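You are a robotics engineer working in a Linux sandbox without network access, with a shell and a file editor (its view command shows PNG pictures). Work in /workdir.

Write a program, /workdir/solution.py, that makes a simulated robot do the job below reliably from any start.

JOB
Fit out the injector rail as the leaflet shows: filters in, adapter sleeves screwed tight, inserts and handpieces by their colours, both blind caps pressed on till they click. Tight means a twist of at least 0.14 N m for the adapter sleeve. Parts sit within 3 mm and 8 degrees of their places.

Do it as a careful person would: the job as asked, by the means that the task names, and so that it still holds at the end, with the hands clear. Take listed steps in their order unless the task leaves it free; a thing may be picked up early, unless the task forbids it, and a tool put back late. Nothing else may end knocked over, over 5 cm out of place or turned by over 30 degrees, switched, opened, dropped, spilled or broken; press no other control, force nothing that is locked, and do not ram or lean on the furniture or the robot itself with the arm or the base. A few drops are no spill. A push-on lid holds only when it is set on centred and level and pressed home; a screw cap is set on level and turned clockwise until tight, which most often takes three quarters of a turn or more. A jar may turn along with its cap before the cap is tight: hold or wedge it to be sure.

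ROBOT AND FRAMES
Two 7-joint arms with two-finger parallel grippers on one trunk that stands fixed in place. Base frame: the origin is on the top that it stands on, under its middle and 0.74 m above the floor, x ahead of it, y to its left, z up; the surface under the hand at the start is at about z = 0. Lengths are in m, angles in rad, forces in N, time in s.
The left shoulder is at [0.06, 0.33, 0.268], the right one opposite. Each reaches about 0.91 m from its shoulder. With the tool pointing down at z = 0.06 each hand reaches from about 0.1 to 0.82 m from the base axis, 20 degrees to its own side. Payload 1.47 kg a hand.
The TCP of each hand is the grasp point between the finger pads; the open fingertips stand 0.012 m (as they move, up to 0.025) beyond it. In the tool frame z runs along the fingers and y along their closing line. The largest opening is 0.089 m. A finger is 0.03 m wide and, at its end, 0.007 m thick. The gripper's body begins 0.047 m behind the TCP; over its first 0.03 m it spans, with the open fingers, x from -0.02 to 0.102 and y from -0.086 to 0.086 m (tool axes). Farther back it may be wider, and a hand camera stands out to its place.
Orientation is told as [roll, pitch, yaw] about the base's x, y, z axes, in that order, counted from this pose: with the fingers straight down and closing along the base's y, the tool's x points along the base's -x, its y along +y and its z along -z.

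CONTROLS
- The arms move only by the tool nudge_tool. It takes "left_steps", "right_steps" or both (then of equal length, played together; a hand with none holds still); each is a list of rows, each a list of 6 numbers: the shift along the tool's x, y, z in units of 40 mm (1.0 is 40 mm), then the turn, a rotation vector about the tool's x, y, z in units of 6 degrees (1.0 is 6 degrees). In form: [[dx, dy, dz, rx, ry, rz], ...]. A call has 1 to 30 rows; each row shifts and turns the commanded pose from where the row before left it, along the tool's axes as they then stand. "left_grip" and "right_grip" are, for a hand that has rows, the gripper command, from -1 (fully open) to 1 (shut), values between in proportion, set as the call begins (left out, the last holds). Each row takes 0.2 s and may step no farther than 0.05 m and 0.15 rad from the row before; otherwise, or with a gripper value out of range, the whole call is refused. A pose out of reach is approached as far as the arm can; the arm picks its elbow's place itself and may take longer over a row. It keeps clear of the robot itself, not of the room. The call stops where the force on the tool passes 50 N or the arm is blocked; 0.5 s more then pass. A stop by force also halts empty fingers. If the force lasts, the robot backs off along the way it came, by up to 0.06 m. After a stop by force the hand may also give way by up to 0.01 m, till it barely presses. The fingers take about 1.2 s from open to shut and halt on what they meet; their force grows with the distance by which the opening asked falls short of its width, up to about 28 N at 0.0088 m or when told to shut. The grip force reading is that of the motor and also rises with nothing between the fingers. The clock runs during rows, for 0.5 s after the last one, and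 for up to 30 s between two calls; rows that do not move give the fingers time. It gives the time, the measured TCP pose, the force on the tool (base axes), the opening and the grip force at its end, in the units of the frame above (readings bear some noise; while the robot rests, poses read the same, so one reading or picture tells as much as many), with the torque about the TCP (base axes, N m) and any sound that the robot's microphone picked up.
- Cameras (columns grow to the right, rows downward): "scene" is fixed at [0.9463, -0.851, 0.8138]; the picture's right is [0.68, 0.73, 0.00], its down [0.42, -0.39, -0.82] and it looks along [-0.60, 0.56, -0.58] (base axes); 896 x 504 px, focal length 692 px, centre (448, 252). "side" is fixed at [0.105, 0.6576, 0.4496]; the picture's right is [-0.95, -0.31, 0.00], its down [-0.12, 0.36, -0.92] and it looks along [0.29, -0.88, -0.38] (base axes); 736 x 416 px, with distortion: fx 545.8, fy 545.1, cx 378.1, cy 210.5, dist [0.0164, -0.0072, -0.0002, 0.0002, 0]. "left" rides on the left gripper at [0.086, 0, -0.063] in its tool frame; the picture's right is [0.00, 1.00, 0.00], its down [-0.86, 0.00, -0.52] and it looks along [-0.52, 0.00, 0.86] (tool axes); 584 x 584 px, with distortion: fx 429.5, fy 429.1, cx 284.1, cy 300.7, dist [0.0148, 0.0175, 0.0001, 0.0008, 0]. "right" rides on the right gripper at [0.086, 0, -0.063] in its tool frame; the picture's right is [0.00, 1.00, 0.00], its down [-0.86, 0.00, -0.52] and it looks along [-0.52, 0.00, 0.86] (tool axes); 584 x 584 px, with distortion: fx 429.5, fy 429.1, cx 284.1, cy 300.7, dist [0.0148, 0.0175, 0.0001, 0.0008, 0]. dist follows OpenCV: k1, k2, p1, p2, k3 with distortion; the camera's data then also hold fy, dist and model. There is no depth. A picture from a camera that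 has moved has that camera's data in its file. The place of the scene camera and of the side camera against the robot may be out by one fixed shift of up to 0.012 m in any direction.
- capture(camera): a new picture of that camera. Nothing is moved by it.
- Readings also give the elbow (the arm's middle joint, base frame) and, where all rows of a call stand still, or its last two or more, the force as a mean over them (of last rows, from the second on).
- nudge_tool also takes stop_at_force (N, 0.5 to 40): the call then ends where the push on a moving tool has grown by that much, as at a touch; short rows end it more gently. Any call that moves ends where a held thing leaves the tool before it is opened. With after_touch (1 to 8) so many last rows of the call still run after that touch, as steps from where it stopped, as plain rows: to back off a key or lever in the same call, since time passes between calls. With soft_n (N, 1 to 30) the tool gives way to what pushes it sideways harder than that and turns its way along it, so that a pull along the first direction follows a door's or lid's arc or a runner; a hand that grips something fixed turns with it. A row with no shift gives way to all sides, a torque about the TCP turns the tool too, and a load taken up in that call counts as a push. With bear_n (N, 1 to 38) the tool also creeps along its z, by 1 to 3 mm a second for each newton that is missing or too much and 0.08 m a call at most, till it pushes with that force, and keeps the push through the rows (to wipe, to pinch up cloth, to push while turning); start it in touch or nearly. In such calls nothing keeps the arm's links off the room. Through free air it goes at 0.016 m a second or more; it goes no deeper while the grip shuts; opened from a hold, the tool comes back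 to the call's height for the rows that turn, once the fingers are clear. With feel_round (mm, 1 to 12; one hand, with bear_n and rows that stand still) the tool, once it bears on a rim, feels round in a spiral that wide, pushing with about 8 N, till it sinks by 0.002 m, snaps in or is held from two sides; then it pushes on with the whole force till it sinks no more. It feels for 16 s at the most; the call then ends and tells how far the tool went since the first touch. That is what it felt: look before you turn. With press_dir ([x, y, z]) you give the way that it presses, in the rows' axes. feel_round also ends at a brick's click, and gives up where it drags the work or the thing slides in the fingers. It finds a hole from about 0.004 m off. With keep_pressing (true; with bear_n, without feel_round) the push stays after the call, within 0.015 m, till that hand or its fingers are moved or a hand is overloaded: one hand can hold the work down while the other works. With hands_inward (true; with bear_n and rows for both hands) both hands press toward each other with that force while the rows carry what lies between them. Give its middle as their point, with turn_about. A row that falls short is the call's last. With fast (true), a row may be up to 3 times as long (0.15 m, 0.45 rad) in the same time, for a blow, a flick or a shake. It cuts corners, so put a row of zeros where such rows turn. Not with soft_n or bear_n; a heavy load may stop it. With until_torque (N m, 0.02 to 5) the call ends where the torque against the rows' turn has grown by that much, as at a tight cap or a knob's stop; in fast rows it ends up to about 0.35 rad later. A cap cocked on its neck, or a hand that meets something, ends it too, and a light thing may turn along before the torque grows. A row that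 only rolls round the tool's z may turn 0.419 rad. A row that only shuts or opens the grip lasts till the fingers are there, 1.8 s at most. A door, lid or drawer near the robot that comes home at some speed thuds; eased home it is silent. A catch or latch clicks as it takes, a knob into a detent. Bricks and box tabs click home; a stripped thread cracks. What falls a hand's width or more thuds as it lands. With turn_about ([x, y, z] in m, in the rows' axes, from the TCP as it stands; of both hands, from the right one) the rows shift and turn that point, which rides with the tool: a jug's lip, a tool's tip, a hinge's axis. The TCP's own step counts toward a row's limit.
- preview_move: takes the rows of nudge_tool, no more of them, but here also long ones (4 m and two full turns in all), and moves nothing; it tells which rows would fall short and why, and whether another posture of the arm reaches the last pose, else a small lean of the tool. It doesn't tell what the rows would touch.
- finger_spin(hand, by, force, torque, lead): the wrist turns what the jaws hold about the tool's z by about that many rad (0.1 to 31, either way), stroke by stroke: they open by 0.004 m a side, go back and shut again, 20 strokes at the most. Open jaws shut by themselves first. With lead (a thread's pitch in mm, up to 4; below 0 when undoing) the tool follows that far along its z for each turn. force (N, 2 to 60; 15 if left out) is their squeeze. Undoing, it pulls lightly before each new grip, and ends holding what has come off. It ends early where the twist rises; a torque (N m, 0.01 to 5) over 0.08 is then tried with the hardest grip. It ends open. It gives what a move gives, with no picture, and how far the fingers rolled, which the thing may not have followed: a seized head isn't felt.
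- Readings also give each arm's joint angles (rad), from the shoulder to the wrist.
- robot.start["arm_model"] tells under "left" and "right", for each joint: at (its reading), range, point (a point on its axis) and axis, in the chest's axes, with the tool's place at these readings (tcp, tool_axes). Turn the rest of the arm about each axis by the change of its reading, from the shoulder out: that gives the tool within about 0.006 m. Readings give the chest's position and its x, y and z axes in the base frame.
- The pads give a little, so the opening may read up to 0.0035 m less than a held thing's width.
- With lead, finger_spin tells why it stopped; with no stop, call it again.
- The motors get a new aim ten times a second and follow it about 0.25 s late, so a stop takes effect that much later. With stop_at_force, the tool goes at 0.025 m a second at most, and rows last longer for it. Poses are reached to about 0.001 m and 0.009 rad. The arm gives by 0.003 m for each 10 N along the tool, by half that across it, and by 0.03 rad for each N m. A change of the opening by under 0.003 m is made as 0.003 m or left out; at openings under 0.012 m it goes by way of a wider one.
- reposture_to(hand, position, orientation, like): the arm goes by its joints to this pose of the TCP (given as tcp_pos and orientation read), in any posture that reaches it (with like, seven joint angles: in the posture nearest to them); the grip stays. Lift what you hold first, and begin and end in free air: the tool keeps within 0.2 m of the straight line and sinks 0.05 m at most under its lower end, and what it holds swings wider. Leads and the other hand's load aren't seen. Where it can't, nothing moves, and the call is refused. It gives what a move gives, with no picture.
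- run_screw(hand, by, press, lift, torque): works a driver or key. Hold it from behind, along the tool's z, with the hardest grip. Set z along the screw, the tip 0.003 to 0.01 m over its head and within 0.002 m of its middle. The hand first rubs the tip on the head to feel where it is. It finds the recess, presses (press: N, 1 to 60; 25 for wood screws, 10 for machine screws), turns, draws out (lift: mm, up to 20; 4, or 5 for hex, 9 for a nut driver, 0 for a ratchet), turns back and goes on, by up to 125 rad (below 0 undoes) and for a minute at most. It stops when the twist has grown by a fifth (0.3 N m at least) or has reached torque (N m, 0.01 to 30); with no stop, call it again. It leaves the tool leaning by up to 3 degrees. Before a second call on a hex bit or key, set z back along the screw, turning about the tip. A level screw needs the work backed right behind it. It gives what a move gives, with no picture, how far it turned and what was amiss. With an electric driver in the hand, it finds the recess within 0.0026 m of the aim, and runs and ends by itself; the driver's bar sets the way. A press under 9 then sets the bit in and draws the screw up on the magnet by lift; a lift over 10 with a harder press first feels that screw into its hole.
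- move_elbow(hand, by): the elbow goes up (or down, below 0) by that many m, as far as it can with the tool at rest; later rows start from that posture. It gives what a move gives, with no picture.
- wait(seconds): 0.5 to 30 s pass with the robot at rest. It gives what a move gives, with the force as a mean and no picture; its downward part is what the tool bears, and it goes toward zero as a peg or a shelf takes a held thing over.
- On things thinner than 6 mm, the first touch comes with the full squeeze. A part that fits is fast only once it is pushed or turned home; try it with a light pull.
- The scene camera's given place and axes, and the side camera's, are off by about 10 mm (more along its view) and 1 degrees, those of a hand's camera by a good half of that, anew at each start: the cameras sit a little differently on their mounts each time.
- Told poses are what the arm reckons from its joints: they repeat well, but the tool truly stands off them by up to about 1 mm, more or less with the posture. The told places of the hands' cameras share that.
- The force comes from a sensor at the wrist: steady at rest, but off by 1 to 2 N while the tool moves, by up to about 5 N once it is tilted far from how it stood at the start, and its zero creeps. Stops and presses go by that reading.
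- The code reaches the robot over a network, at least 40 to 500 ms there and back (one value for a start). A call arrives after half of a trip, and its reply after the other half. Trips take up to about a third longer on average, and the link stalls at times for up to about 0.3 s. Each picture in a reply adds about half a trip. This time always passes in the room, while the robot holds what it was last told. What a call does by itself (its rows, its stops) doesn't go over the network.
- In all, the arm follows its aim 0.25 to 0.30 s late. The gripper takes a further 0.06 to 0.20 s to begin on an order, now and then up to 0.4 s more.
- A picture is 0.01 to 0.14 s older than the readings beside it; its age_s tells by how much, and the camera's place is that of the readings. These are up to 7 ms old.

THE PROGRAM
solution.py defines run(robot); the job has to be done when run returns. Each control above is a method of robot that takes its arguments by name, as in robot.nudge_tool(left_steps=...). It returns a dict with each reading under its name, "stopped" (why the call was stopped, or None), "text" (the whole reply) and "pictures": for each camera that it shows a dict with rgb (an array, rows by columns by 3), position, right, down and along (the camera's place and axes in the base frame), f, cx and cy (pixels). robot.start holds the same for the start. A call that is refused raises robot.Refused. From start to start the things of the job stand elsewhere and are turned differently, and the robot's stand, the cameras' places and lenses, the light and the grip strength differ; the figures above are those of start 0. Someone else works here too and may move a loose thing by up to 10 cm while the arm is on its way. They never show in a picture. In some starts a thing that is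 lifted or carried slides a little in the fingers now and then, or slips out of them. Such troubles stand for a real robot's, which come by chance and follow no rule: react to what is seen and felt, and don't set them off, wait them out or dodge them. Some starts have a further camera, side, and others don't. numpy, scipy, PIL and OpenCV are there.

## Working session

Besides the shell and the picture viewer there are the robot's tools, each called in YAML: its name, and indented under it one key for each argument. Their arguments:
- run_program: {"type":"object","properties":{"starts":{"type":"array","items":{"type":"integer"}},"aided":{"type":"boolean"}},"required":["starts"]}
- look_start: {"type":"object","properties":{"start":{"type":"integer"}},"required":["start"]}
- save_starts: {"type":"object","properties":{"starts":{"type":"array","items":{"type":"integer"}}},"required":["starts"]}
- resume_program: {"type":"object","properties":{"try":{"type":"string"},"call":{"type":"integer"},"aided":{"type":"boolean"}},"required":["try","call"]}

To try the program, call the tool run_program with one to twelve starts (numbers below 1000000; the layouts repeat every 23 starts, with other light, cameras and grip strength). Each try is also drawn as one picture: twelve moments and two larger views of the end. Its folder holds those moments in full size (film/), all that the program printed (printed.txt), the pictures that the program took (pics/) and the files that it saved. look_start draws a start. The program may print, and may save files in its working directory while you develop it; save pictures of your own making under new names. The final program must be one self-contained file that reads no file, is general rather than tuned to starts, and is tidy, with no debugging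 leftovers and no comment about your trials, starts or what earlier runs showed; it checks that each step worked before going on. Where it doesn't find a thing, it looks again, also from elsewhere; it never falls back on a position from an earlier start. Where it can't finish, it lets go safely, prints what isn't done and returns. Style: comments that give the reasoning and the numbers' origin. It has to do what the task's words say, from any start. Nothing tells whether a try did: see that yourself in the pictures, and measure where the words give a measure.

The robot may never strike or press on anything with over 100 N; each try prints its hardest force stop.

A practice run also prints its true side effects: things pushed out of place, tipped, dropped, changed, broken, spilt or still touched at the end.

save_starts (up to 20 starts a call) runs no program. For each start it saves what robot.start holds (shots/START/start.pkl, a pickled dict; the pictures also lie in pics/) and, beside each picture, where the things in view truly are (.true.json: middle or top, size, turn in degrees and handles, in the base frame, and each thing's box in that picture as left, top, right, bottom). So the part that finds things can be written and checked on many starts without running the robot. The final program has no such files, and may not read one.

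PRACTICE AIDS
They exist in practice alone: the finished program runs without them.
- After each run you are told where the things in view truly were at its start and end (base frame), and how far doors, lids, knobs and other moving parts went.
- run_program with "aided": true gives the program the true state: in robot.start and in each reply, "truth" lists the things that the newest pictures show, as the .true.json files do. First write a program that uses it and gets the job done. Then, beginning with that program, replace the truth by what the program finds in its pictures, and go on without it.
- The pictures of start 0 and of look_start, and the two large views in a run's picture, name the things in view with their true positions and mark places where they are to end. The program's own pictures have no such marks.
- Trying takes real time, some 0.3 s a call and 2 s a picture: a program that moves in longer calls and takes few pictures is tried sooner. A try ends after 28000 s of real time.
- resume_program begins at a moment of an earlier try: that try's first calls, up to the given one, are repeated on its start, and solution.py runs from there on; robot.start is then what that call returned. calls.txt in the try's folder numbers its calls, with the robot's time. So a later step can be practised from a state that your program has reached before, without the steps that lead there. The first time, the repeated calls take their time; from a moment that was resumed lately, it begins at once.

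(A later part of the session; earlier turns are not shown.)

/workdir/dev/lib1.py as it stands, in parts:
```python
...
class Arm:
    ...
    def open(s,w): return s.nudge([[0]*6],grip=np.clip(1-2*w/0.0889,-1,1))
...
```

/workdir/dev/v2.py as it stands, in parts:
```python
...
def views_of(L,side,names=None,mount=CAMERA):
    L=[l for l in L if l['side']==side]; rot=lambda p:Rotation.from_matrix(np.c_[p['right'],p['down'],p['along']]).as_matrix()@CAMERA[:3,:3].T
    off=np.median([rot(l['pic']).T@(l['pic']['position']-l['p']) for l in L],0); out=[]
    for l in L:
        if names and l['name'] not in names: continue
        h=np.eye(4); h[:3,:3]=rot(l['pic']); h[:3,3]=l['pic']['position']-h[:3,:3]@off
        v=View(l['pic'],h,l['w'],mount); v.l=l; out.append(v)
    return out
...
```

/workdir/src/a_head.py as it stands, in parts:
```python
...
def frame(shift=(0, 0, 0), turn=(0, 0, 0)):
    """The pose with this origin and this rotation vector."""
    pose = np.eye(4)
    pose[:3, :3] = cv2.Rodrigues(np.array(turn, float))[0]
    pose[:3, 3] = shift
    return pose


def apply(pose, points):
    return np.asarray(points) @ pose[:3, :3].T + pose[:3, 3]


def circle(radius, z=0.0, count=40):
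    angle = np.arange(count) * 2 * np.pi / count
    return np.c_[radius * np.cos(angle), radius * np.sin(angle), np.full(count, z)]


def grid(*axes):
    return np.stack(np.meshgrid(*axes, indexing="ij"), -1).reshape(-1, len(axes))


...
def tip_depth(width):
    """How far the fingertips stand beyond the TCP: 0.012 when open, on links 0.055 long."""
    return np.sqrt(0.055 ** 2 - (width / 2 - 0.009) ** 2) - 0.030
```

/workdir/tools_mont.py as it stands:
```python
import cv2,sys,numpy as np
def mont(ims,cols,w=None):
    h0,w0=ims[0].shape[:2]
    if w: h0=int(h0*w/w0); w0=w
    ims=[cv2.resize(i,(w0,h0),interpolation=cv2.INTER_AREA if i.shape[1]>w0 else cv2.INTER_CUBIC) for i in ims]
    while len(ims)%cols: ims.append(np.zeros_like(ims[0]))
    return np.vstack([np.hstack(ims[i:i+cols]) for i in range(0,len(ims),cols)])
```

View /workdir/tmp/m0.png

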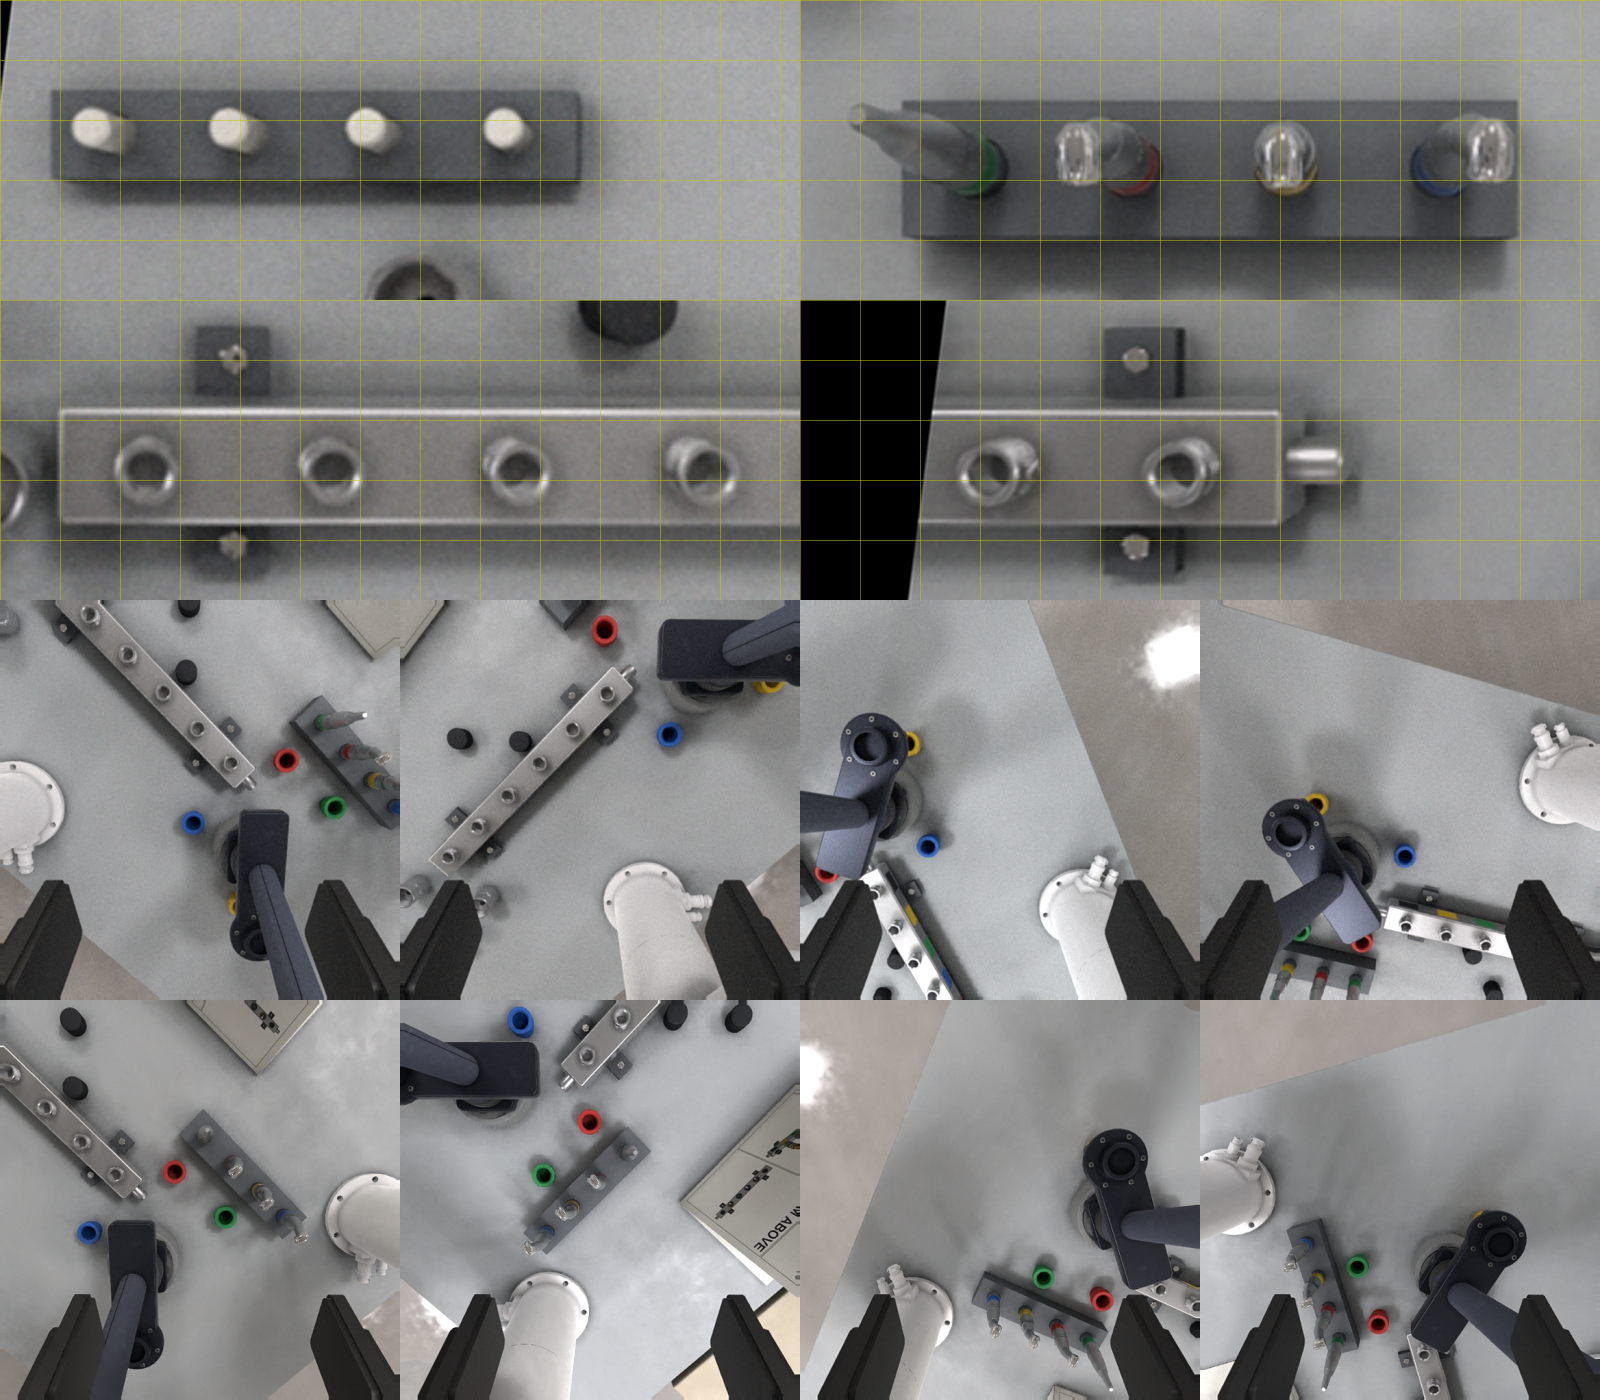

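```bash
cd /workdir && cat > src/b_shapes.py <<'E'


# ---------------------------------------------------------------------------------------------
# What the things look like. All sizes were measured in close, calibrated hand-camera pictures.
# ---------------------------------------------------------------------------------------------

@dataclass(frozen=True)
class Kind:
    name: str
    radius: float
    height: float
    body: tuple     # (radius, z) of the circles that make its silhouette
    rims: tuple     # circles that show on its upper end
    belts: tuple    # circles round its side, of which only the near half shows
    rest: float     # height of its underside where it waits (on the bench or in its holder)
    seat: float     # height of its underside once it is fitted
    mouth: float    # height of the rim that it goes into or onto
    reach: float    # how far above its underside the fingertips end when they take it
    hold: float     # the opening to ask for: 0 is a full squeeze; rubber is held just under its width


FILTER = Kind("filter", 0.006, 0.024, ((0.006, 0.0), (0.006, 0.0225), (0.005, 0.024)), ((0.005, 0.024),), (),
              rest=0.004, seat=0.034, mouth=0.046, reach=0.0155, hold=0.0)
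SLEEVE = Kind("sleeve", 0.016, 0.043, ((0.016, 0.0), (0.016, 0.0418)), ((0.0133, 0.0412),), (),
              rest=0.0, seat=0.0345, mouth=0.046, reach=0.026, hold=0.0)
CAP = Kind("cap", 0.014, 0.019, ((0.014, 0.0005), (0.014, 0.0184)), (), (),
           rest=0.0, seat=0.034, mouth=0.046, reach=0.005, hold=0.024)
INSERT = Kind("insert", 0.016, 0.026, ((0.0123, 0.0017), (0.0159, 0.0157), (0.0159, 0.0259)), ((0.01, 0.0246),), (),
              rest=0.0, seat=0.063, mouth=0.0775, reach=0.0165, hold=0.028)
HANDPIECE = Kind("handpiece", 0.0095, 0.119, (), (), ((0.0098, 0.0308), (0.0098, 0.0427)),
                 rest=0.006, seat=0.066, mouth=0.089, reach=0.052, hold=0.0)

HUES = {"red": 0, "yellow": 47, "green": 138, "blue": 218}   # degrees, with the bench taken as grey
PORTS = np.array([[0, 0.06 * (2.5 - k), 0.0455] for k in range(6)])   # their rims, in the rail's frame


@dataclass(eq=False)
class Part:
    kind: Kind
    colour: str     # a key of HUES, or "" for filters, sleeves and caps
    pose: np.ndarray
    score: float = 0.0

    @property
    def pos(self):
        return self.pose[:3, 3]

    def __str__(self):
        return f"{self.colour} {self.kind.name}".strip()


def strokes(lines, step):
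    """Points and tangents along straight edges; the ends are left out, as corners are rounded."""
    points, tangents = [], []
    for a, b in np.array(lines, float):
        count = max(2, int(norm(b - a) / step))
        points.append(a + (b - a) * np.linspace(0.15, 0.85, count)[:, None])
        tangents.append(np.tile((b - a) / norm(b - a), (count, 1)))
    return np.vstack(points), np.vstack(tangents)


def finger_outline(width):
    """The fingers' edges that the hand camera sees against the bench, in the tool frame."""
    y, z = width / 2, tip_depth(width) - 0.0025
    lines = [[(0.016, y + 0.002, z), (0.016, y + 0.0069, z)],
             [(0.016, y + 0.0069, z), (0.016, y + 0.0069, z - 0.014)],
             [(0.0145, y, z + 0.0012), (-0.0145, y, z + 0.0012)],
             [(-0.0145, y, z + 0.0012), (-0.0145, y, z - 0.03)]]
    if width < 0.05:   # only then does the block on a finger's back stand out from behind it
        lines += [[(0.0082, y + 0.0095, z - 0.0092), (0.0082, y + 0.0138, z - 0.0092)],
                  [(0.0082, y + 0.0138, z - 0.0092), (0.0082, y + 0.0138, z - 0.027)]]
    return strokes(np.concatenate([lines, np.multiply(lines, [1, -1, 1])]), 0.0015)


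def part_outline(kind, eye):
    """Points and tangents of the edges that a camera at eye sees of a part; all in the part's frame."""
    along = np.cross(UP, circle(1.0))
    off_axis = norm(eye[:2])
    pieces = [(circle(r, z), along) for r, z in kind.rims if eye[2] > z + 0.3 * off_axis]
    for r, z in kind.belts:
        near = circle(1.0) @ eye > 0.25 * off_axis
        pieces.append((circle(r, z)[near], along[near]))
    if kind.body:
        edges = [(circle(r, z), along) for r, z in kind.body]
        for (r, low), (upper_r, high) in zip(kind.body, kind.body[1:]):
            if r == upper_r and off_axis > r:
                for a in np.arctan2(eye[1], eye[0]) + np.arccos(r / off_axis) * np.array([-1, 1]):
                    edges.append(strokes([[(r * np.cos(a), r * np.sin(a), z) for z in (low, high)]], 0.003))
        points, tangents = map(np.vstack, zip(*edges))
        # The silhouette is what lies on the convex hull as seen from the eye.
        seen = (points - eye) @ np.linalg.svd([eye])[2].T
        flat = seen[:, 1:] / seen[:, :1]
        sides = ConvexHull(flat).equations
        outer = (flat @ sides[:, :2].T + sides[:, 2]).max(1) > -1e-4
        pieces.append((points[outer], tangents[outer]))
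    return tuple(map(np.vstack, zip(*pieces)))
E
cat > src/c_view.py <<'E'


# ---------------------------------------------------------------------------------------------
# Pictures
# ---------------------------------------------------------------------------------------------

def slopes(rgb, scale=1.0):
    """Edge direction as a doubled angle (cos, sin), near length 1 on any clear edge and near 0 elsewhere.

    Steel is brighter or darker than its background by turns, so only the direction is of use.
    Slopes under 0.03 of the bench's brightness per pixel are mostly grain.
    """
    dx, dy = cv2.Sobel(rgb, -1, 1, 0) * (scale / 8), cv2.Sobel(rgb, -1, 0, 1) * (scale / 8)
    xx, yy, xy = (dx * dx).mean(2), (dy * dy).mean(2), (dx * dy).mean(2)
    return np.dstack([xx - yy, 2 * xy]) / (xx + yy + 0.03 ** 2)[..., None]


class View:
    """A hand camera's picture, freed of distortion and colour cast, with the hand's pose and opening."""

    def __init__(self, picture, hand, width, mount):
        self.hand, self.width = hand, width
        self.lens = np.array([[picture["f"], 0, picture["cx"]],
                              [0, picture.get("fy", picture["f"]), picture["cy"]], [0, 0, 1]], float)
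        self.size = np.array(picture["rgb"].shape[1::-1])
        maps = cv2.initUndistortRectifyMap(self.lens, np.array(picture.get("dist", np.zeros(5)), float), None,
                                           self.lens, tuple(self.size.tolist()), cv2.CV_32FC1)
        rgb = cv2.remap(picture["rgb"].astype(np.float32), *maps, cv2.INTER_CUBIC, borderMode=cv2.BORDER_REPLICATE)
        # Above the fingers the picture is mostly grey bench, which sets the white and the unit of brightness.
        rgb = np.maximum(rgb, 1)
        self.rgb = rgb / np.median(rgb[:self.size[1] * 2 // 3].reshape(-1, 3), axis=0)
        smooth = cv2.GaussianBlur(self.rgb, (0, 0), 0.8)
        self.grey = smooth.mean(2)
        self.slopes = slopes(smooth)
        hue, saturation, value = cv2.split(cv2.cvtColor(smooth, cv2.COLOR_RGB2HSV))
        self.vivid = (saturation > 0.38) & (saturation * value > 0.12)
        self.colours = {name: self.vivid & (abs((hue - h + 180) % 360 - 180) < 22) for name, h in HUES.items()}
        self.set_mount(mount)

    def set_mount(self, mount):
        """Takes the camera's pose in the tool frame, and marks the pixels that the fingers leave clear."""
        self.pose = self.hand @ mount
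        self.pos = self.pose[:3, 3]
        self.from_base, self.from_tool = inv(self.pose), inv(mount)
        y, z = self.width / 2, tip_depth(self.width)
        plate = grid([-0.016, 0.016], [y, y + 0.007], [z - 0.0015, -0.04])
        block = grid([-0.012, 0.011], [y, y + 0.016], [z - 0.011, -0.045])
        link = np.vstack([grid([-0.012, 0.016], [y, y + 0.022], [z - 0.035]), grid([0.016], [y, y + 0.055], [-0.045])])
        clear = np.ones(self.size[::-1], np.uint8)
        for corners in (plate, block, link):
            for side in (-1, 1):
                pixels = self.pixels(apply(self.from_tool, corners * [1, side, 1]))
                cv2.fillConvexPoly(clear, cv2.convexHull(pixels.astype(np.int32)), 0)
        self.clear = cv2.erode(clear, np.ones((5, 5)), borderValue=0) > 0

    def pixels(self, in_camera):
        scaled = in_camera @ self.lens.T
        return scaled[..., :2] / np.maximum(scaled[..., 2:], 1e-3)

    def project(self, points):
        return self.pixels(apply(self.from_base, points))

    def rays(self, pixels):
        rays = np.c_[pixels, np.ones(len(pixels))] @ inv(self.lens).T @ self.pose[:3, :3].T
        return rays / norm(rays, axis=1, keepdims=True)

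    def on_level(self, pixel, z):
        ray = self.rays([pixel])[0]
        return self.pos + ray * (z - self.pos[2]) / min(ray[2], -0.05)

    def sample(self, image, pixels):
        index = np.clip(np.rint(pixels), 0, self.size - 1).astype(int)
        return image[index[..., 1], index[..., 0]]

    def at(self, image, points):
        """The image's values at those of the points that are in clear sight."""
        pixels = self.project(points)
        return self.sample(image, pixels)[self.sample(self.clear, pixels)]

    def sees(self, points):
        return bool(np.all(self.sample(self.clear, self.project(points))))

    def trace(self, to_camera, points, tangents):
        """Pixels and pixel normals of an outline."""
        pixels = self.pixels(apply(to_camera, points))
        along = self.pixels(apply(to_camera, points + 1e-4 * tangents)) - pixels
        along /= norm(along, axis=1, keepdims=True) + 1e-12
        return pixels, np.c_[-along[:, 1], along[:, 0]]

    def support(self, pixels, normals, blur):
        """How well the picture's edges run across these normals at these pixels, from -1 to 1."""
        doubled = np.c_[normals[:, 0] ** 2 - normals[:, 1] ** 2, 2 * normals[:, 0] * normals[:, 1]]
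        return (self.sample(cv2.GaussianBlur(self.slopes, (0, 0), blur), pixels) * doubled).sum(-1)

    def edges(self, pixels, normals, reach):
        """The best edge within reach pixels across an outline: where it is, and whether it is clear."""
        steps = np.arange(-reach - 2, reach + 2.01, 0.5)
        across = pixels[:, None] + steps[:, None] * normals[:, None]
        along = (normals[:, ::-1] * [1, -1])[:, None]
        profile = np.mean([cv2.remap(self.rgb, (across + k * along).astype(np.float32), None, cv2.INTER_LINEAR,
                                     borderMode=cv2.BORDER_REPLICATE) for k in (-1.5, 0, 1.5)], axis=0)
        slope = np.sqrt((ndimage.gaussian_filter1d(2 * profile, 1.4, axis=1, order=1) ** 2).mean(2))
        before, here, after = slope[:, 3:-5], slope[:, 4:-4], slope[:, 5:-3]
        peaks = here * (here >= before) * (here >= after)
        best = np.arange(len(pixels)), np.argmax(peaks * np.exp(-0.5 * (steps[4:-4] / reach) ** 2), axis=1)
        vertex = 0.5 * (before - after)[best] / ((before - 2 * here + after)[best] - 1e-9)
        offset = steps[4:-4][best[1]] + 0.5 * np.clip(vertex, -1, 1)
        inside = ((pixels > 4) & (pixels < self.size - 5)).all(1)
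        return pixels + offset[:, None] * normals, inside & (peaks[best] > 0.025)

    def rings(self, z, inner, outer, least, centre=None, span=0.36):
        """Level rings at height z with edges between two radii, as (strength, middle), strongest first."""
        pixel = (self.pos[2] - z) / self.lens[0, 0]
        cell = max(0.0004, 0.75 * pixel)
        centre = self.on_level(self.size / 2, z) if centre is None else centre
        corner, count = centre[:2] - span, int(2 * span / cell) + 1
        to_picture = self.lens @ self.from_base[:3] @ [[cell, 0, corner[0]], [0, cell, corner[1]], [0, 0, z], [0, 0, 1]]
        plan = cv2.warpPerspective(self.rgb, to_picture, (count, count), borderMode=cv2.BORDER_REPLICATE,
                                   flags=cv2.INTER_LINEAR | cv2.WARP_INVERSE_MAP)
        cos, sin = cv2.split(slopes(cv2.GaussianBlur(plan, (0, 0), 0.5 * pixel / cell), pixel / cell))
        half = int(outer / cell) + 2
        y, x = np.mgrid[-half:half + 1, -half:half + 1]
        r, doubled = np.hypot(x, y), 2 * np.arctan2(y, x)
        weight = np.clip(r - inner / cell + 0.5, 0, 1) * np.clip(outer / cell - r + 0.5, 0, 1)
        weight /= weight.sum()
        match = cv2.filter2D(cos, -1, weight * np.cos(doubled)) + cv2.filter2D(sin, -1, weight * np.sin(doubled))
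        found = []
        for i, j in np.argwhere(((match >= cv2.dilate(match, np.ones((half, half)))) & (match > least))[3:-3, 3:-3]):
            patch = match[i:i + 7, j:j + 7]
            row, column = ndimage.center_of_mass(np.maximum(patch - 0.85 * patch[3, 3], 0))
            middle = np.r_[corner + cell * np.array([j + column, i + row]), z]
            if len(self.at(self.clear, middle + circle(outer))) > 32:
                found.append((float(patch[3, 3]), middle))
        return sorted(found, key=lambda ring: -ring[0])

    def blobs(self, mask, z, smallest, largest):
        """Middles, taken at height z, of the mask's patches whose area lies between two sizes (m^2)."""
        _, _, stats, middles = cv2.connectedComponentsWithStats((mask & self.clear).astype(np.uint8))
        for area, middle in zip(stats[1:, cv2.CC_STAT_AREA], middles[1:]):
            point = self.on_level(middle, z)
            if smallest < area * (apply(self.from_base, point)[2] / self.lens[0, 0]) ** 2 < largest:
                yield point
E
cat > src/d_find.py <<'E'


# ---------------------------------------------------------------------------------------------
# Finding things in pictures
# ---------------------------------------------------------------------------------------------

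def fit_part(view, kind, place, spread, trials=None, above=-1.0):
    """Lays a part's outline onto a picture's edges; gives its pose and the share of the outline that fits.

    place(x) is the part's pose for a few free numbers x, which are 0 for the first guess and likely to lie
    within spread of that. The best of the trials for x is the start. The outline counts from z = above up.
    """
    def outline(x):
        pose = place(x)
        points, tangents = part_outline(kind, apply(inv(pose), view.pos))
        shown = view.sample(view.clear, view.project(apply(pose, points))) & (points[:, 2] > above)
        return points[shown], tangents[shown], shown.mean()

    x = np.zeros(len(spread))
    points, tangents, _ = outline(x)
    if len(points) < 12:
        return place(x), 0.0
    if trials is not None:
        _, normals = view.trace(view.from_base @ place(x), points, tangents)
        pixels = np.array([view.project(apply(place(trial), points)) for trial in trials])
        x = trials[view.support(pixels, normals, 1.5).mean(1).argmax()]
    for reach in (3, 2, 1.5):
        points, tangents, _ = outline(x)
        if len(points) < 12:
            return place(x), 0.0
        pixels, normals = view.trace(view.from_base @ place(x), points, tangents)
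        found, clear = view.edges(pixels, normals, reach)

        def misfit(y):
            return ((view.project(apply(place(y), points)) - found) * normals).sum(1)[clear]

        x = least_squares(lambda y: np.r_[misfit(y) / 0.5, y / spread], x, loss="cauchy", x_scale=spread).x
    pixels, normals = view.trace(view.from_base @ place(x), points, tangents)
    fits = (abs(misfit(x)) < 1) & (view.support(pixels, normals, 0.5)[clear] > 0.2)
    return place(x), float(fits.sum() / len(points))


def looks_like(view, part):
    """Whether the part's colours in the picture are those of its kind."""
    kind = part.kind
    if kind is HANDPIECE:
        band = circle(kind.radius, 0.037)
        band = band[band[:, :2] @ apply(inv(part.pose), view.pos)[:2] > 0]
        face = apply(part.pose, band)
    else:
        face = apply(part.pose, circle(kind.radius * (0.85 if kind is INSERT else 0.6), kind.height))
    grey = view.at(view.grey, face)
    if len(grey) < 0.5 * len(face):
        return False
    if part.colour:
        return view.at(view.colours[part.colour], face).mean() > (0.5 if kind is HANDPIECE else 0.8)
    if view.at(view.vivid, face).mean() > 0.3:
        return False
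    if kind is CAP:
        return np.percentile(grey, 90) < 0.5
    if kind is FILTER:
        return np.percentile(grey, 10) > 0.9
    return np.percentile(view.at(view.grey, apply(part.pose, circle(0.0148, kind.height))), 75) > 0.65


def locate(view, part, within):
    """The part as this picture shows it, if it stands within that distance of where it is thought to be."""
    kind = part.kind
    step = max(0.001, 1.5 * norm(part.pos - view.pos) / view.lens[0, 0])
    span = np.arange(-within, within + 1e-6, step)
    # The holders hide the lowest 8 mm of a filter.
    pose, score = fit_part(view, kind, lambda x: frame([x[0], x[1], 0]) @ part.pose, [0.01, 0.01],
                           grid(span, span), above=0.008 if kind is FILTER else -1.0)
    seen = Part(kind, part.colour, pose, score)
    return seen if score > 0.45 and looks_like(view, seen) else None


def find_parts(view):
    """All parts that wait upright in this picture."""
    guesses = [(SLEEVE, "", middle) for _, middle in view.rings(0.0418, 0.0128, 0.0162, 0.33)]
    guesses += [(CAP, "", middle) for _, middle in view.rings(0.012, 0.0125, 0.015, 0.2)]
    guesses += [(FILTER, "", middle) for _, middle in view.rings(0.027, 0.0045, 0.0065, 0.4)]
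    for colour, mask in view.colours.items():
        guesses += [(INSERT, colour, middle) for middle in view.blobs(mask, 0.018, 2e-4, 15e-4)]
        for middle in view.blobs(mask, 0.043, 2e-5, 3.5e-4):
            # Only the band's near side shows, so the axis lies about 7 mm behind the patch.
            away = (middle - view.pos) * [1, 1, 0]
            guesses.append((HANDPIECE, colour, middle + 0.007 * away / norm(away)))
    parts = []
    for kind, colour, middle in guesses:
        part = locate(view, Part(kind, colour, frame([*middle[:2], kind.rest])), 0.006 if colour or kind is CAP else 0.002)
        if part and (kind not in (FILTER, HANDPIECE) or in_holder(view, part)):
            parts.append(part)
    return parts


def in_holder(view, part):
    """Whether dark grey lies round the part; teeth, port rims and the leaflet's prints have none."""
    radius, top = (0.012, 0.012) if part.kind is FILTER else (0.018, 0.03)
    round_it = circle(radius, top) + part.pos * [1, 1, 0]
    dark = view.at((view.grey < 0.72) & ~view.vivid, round_it)
    return len(dark) > 20 and dark.mean() > 0.55
E
cat > dev/v3.py <<'E'
import sys,glob,json; sys.path.insert(0,'/workdir')
for f in sorted(glob.glob('/workdir/src/[a-y]_*.py')): exec(compile(open(f).read(),f,'exec'))
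import pickle,time
from tools_mont import mont
np.set_printoptions(precision=4, suppress=True, linewidth=170)
def load(p): return pickle.load(open(p,'rb'))
def show(s,pts=(),scale=1,col=(0,0,255),im=None):
    if im is None: im=cv2.resize(np.clip(s.rgb[...,::-1]*150,0,255).astype(np.uint8),None,fx=scale,fy=scale,interpolation=cv2.INTER_CUBIC)
    for p in pts:
        if np.all(np.abs(p)<2000): cv2.circle(im,(int((p[0]+.5)*scale*16-8),int((p[1]+.5)*scale*16-8)),12,col,-1,cv2.LINE_AA,4)
    return im
def crop(v,part,txt='',n=200):
    p,t=part_outline(part.kind,apply(inv(part.pose),v.pos)); u=v.project(apply(part.pose,p)); sc=n/max(np.ptp(u,axis=0).max()*1.8,40)
    im=cv2.getRectSubPix(show(v,u,sc),(n,n),tuple(map(float,(u.min(0)+u.max(0))/2*sc))); cv2.putText(im,txt,(2,12),0,0.4,(0,255,255),1); return im
def views_of(L,side,names=None,mount=CAMERA):
    L=[l for l in L if l['side']==side]; rot=lambda p:Rotation.from_matrix(np.c_[p['right'],p['down'],p['along']]).as_matrix()@CAMERA[:3,:3].T
    off=np.median([rot(l['pic']).T@(l['pic']['position']-l['p']) for l in L],0); out=[]
    for l in L:
        if names and l['name'] not in names: continue
        h=np.eye(4); h[:3,:3]=rot(l['pic']); h[:3,3]=l['pic']['position']-h[:3,:3]@off
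        v=View(l['pic'],h,l['w'],mount); v.l=l; out.append(v)
    return out
def truth(s):
    T={}
    for f in glob.glob(f'/workdir/shots/{s%23}/pics/*.true.json'):
        d=json.load(open(f)); d=d if isinstance(d,list) else d.get('things',d)
        for t in d: T[t['name'],tuple(t['middle'])]=1
    return list(T)
E
ls shots/1/pics; head -c 600 shots/1/pics/*scene*.true.json
```

```text
000_left.json
000_left.png
000_left.true.json
000_right.json
000_right.png
000_right.true.json
000_scene.json
000_scene.png
000_scene.true.json
000_side.json
000_side.png
000_side.true.json
{"time_s": 0.0, "things": [{"name": "ceramic filter", "centre": [0.395, 0.201, 0.016], "size": [0.012, 0.012, 0.024], "yaw": -90.0, "tilt": 0, "foot_top_z": [0.004, 0.028], "box": [728, 220, 738, 232]}, {"name": "red insert", "centre": [0.298, -0.383, 0.013], "size": [0.032, 0.032, 0.026], "yaw": -117.0, "tilt": 0, "foot_top_z": [0.0, 0.026], "box": [423, 369, 447, 398]}, {"name": "red-banded handpiece", "centre": [0.382, -0.389, 0.063], "size": [0.025, 0.019, 0.113], "yaw": -180.0, "tilt": 0, "foot_top_z": [0.006, 0.119], "box": [469, 363, 488, 427]}, {"name": "ceramic filter", "centre": [0.3
```

```bash
cd /workdir/dev && sed -i "s/tuple(t\['middle'\])/tuple(t['centre'])/" v3.py && cat > t8.py <<'E'
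from v3 import *
MO=load('/workdir/tmp/mounts.pkl'); ims=[]; err={}
for s in (1,2,3,5,7,10,13,15,19,22):
    L=load(f'/workdir/runs/009_start{s}/log.pkl'); T=truth(s); hits={t:0 for t in T}; caps=[]; t0=time.time()
    for side in ('left','right'):
        for v in views_of(L,side,['survey'],MO[s,side]):
            for p in find_parts(v):
                c=[t for t in T if p.kind.name in t[0] and p.colour in t[0] and norm(p.pos[:2]-t[1][:2])<0.012]
                if c: hits[c[0]]+=1; err.setdefault(p.kind.name,[]).append([*(p.pos[:2]-c[0][1][:2])*1e3,p.score])
                elif p.kind is CAP:
                    k=[c for c in caps if norm(c[0]-p.pos)<0.01]
                    if k: k[0][1].append(round(p.score,2))
                    else: caps.append((p.pos,[round(p.score,2)],crop(v,p,f'{s} {p} {p.score:.2f}',150)))
                else: ims.append(crop(v,p,f'{s} {p} {p.score:.2f}',150))
    ims+=[c[2] for c in caps if len(c[1])<3]
    print(s,round(time.time()-t0,1),{f"{t[0][0]}{t[0].split()[-1][:3]}{i}":n for i,(t,n) in enumerate(hits.items()) if n<2},[(np.round(c[0][:2],3).tolist(),len(c[1]),min(c[1])) for c in caps])
for k,e in err.items(): e=np.array(e); print(k,len(e),'mean',e.mean(0),'std',e.std(0),'max',abs(e).max(0),'score',np.percentile(e[:,2],[0,5,50]))
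print(len(ims)); cv2.imwrite('/workdir/tmp/m0.png',mont(ims[:50],10))
E
python3 t8.py
```

```text
1 13.4 {'bhan5': 0, 'ghan8': 1} [([0.356, -0.094], 8, 1.0), ([0.38, -0.18], 7, 1.0), ([0.231, -0.022], 2, 0.47), ([0.296, -0.267], 1, 0.6), ([0.37, -0.177], 1, 0.54)]
2 13.5 {'bhan5': 1} [([0.295, -0.015], 3, 0.46), ([0.411, -0.122], 8, 1.0), ([0.307, -0.192], 7, 1.0), ([0.231, -0.023], 3, 0.48), ([0.23, -0.257], 1, 0.61), ([0.298, -0.263], 1, 0.6), ([0.297, -0.025], 1, 0.62)]
3 13.5 {'rhan2': 1} [([0.38, -0.154], 8, 1.0), ([0.317, -0.163], 7, 1.0), ([0.231, -0.02], 2, 0.48), ([0.231, -0.257], 1, 0.58), ([0.305, -0.16], 1, 0.69), ([0.297, -0.024], 1, 0.56)]
5 13.4 {'bhan5': 0, 'ghan8': 1} [([0.362, -0.039], 7, 1.0), ([0.333, -0.23], 7, 0.46), ([0.231, -0.02], 2, 0.54), ([0.009, 0.001], 1, 0.47), ([0.295, -0.264], 1, 0.54)]
7 14.1 {'rhan2': 1, 'bhan5': 0, 'ghan8': 1} [([0.393, -0.121], 8, 1.0), ([0.35, -0.216], 7, 1.0), ([0.23, -0.02], 2, 0.48), ([0.295, -0.263], 1, 0.65), ([0.229, -0.258], 1, 0.6)]
10 14.2 {'bhan5': 1, 'ghan8': 1} [([0.391, -0.093], 8, 1.0), ([0.35, -0.164], 7, 1.0), ([0.23, -0.022], 2, 0.46)]
13 14.8 {'rhan2': 1, 'bhan5': 0} [([0.387, -0.096], 7, 0.62), ([0.349, -0.202], 8, 0.46)]
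15 13.7 {'bhan5': 0} [([0.343, -0.031], 7, 1.0), ([0.385, -0.233], 6, 1.0), ([0.295, -0.027], 1, 0.48), ([0.23, -0.03], 2, 0.53), ([0.374, -0.23], 1, 0.63)]
19 13.0 {'bhan5': 0, 'ghan8': 1} [([0.359, -0.087], 8, 1.0), ([0.325, -0.191], 7, 1.0), ([0.231, -0.023], 2, 0.52), ([0.312, -0.188], 3, 0.52), ([0.296, -0.023], 1, 0.45)]
22 26.3 {'bhan5': 1, 'ghan8': 1, 'yins10': 0} [([0.322, 0.086], 11, 0.49), ([0.239, 0.089], 13, 0.62), ([0.096, 0.045], 1, 0.54), ([-0.086, 0.009], 1, 0.52), ([0.038, 0.013], 1, 0.46), ([-0.06, -0.041], 1, 0.46), ([0.04, -0.013], 1, 0.48), ([-0.057, 0.041], 1, 0.5), ([-0.066, 0.053], 1, 0.46)]
sleeve 142 mean [-0.0728  0.0445  0.6504] std [0.8845 0.7727 0.0813] max [4.9304 3.9346 0.8365] score [0.4537 0.5007 0.6481]
filter 170 mean [-0.2487 -0.0504  0.7558] std [0.8322 0.7958 0.0571] max [4.0601 4.7177 0.8974] score [0.4545 0.6849 0.75  ]
handpiece 73 mean [2.3127 0.6147 0.876 ] std [1.614  1.0849 0.076 ] max [5.1406 2.8609 1.    ] score [0.6765 0.7487 0.8824]
insert 163 mean [0.0704 0.5078 0.9809] std [1.0453 0.9583 0.0297] max [2.4245 3.6799 1.    ] score [0.8295 0.9126 1.    ]
114
```

View /workdir/tmp/m0.png

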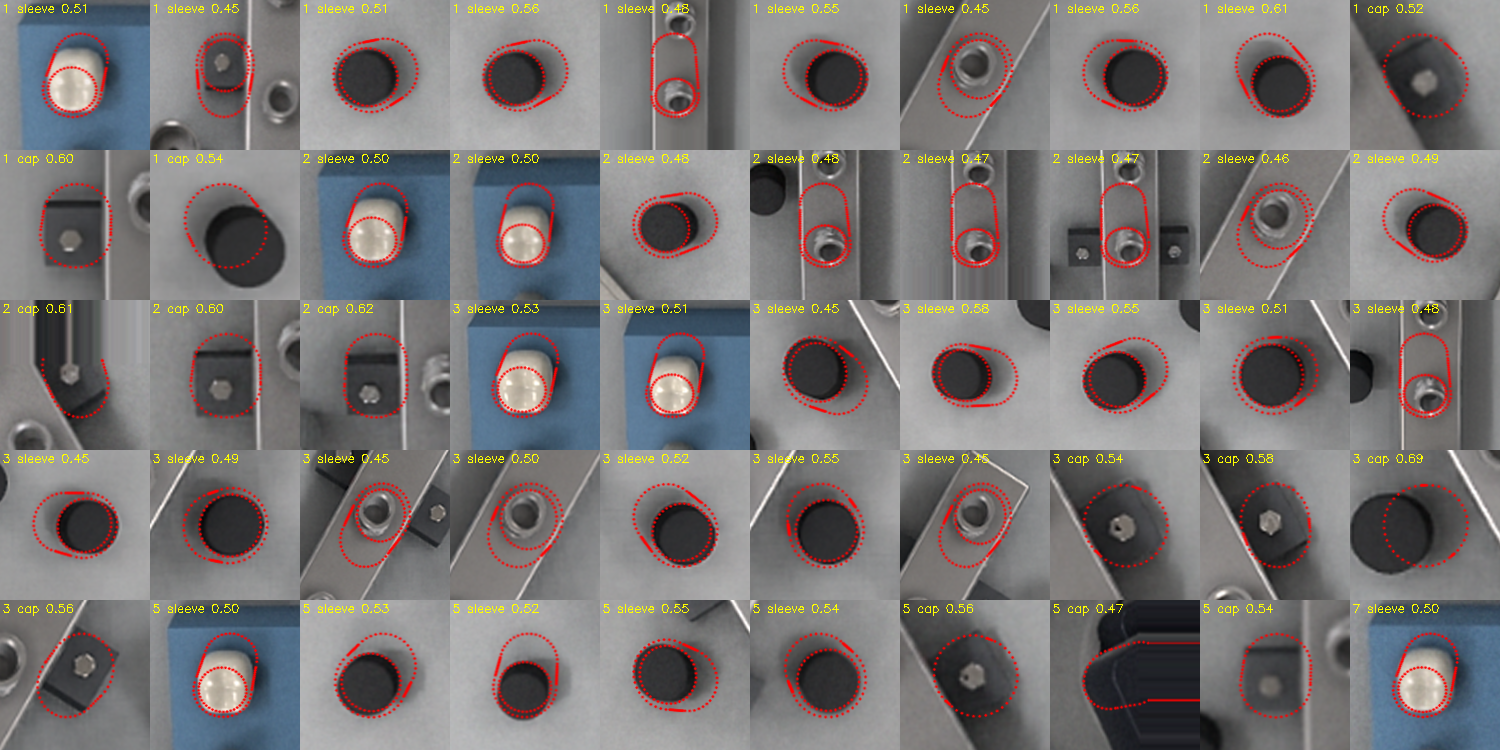

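```bash
cd /workdir/dev && cat > t9.py <<'E'
from v3 import *
MO=load('/workdir/tmp/mounts.pkl')
def plane(v,o,ex,ey,nx,ny,res,g=0.02,gain=1):
    H=v.lens@v.from_base[:3]@np.array([np.r_[np.multiply(ex,res),0],np.r_[np.multiply(ey,res),0],np.r_[o,1]]).T
    im=cv2.warpPerspective((np.clip(show(v)/255.,0,1)**gain*255).astype(np.uint8),H,(nx,ny),flags=cv2.INTER_CUBIC|cv2.WARP_INVERSE_MAP); k=int(round(g/res)); im[::k,:]=im[::k,:]//2+np.uint8([0,100,100]); im[:,::k]=im[:,::k]//2+np.uint8([0,100,100]); return im
H=views_of(load('/workdir/runs/006_start0/log.pkl'),'right',['hand'],MO[0,'right']); print(H[0].pos)
ims=[plane(H[1],[0.23,0.05,0.36],[1,0,0],[0,0,-1],600,540,1/3000,gain=0.6),plane(H[2],[0.23,0.035,0.36],[1,0,0],[0,0,-1],600,540,1/3000,gain=0.6),show(H[2])[:540]]
L=load('/workdir/runs/009_start22/log.pkl'); VL=views_of(L,'left',['survey'],MO[22,'left'])+views_of(L,'right',['survey'],MO[22,'right'])
b=[]
for z in (0.125,0.14):
    b.append(np.hstack([plane(VL[i],[0.10,0.06,z],[-1,0,0],[0,-1,0],446,240,0.0005,gain=0.6) for i in (6,7,15,16)]))
cv2.imwrite('/workdir/tmp/m0.png',np.vstack([np.hstack(ims)]+b))
E
python3 t9.py
```

```text
[ 0.3044 -0.2988  0.2265]
```

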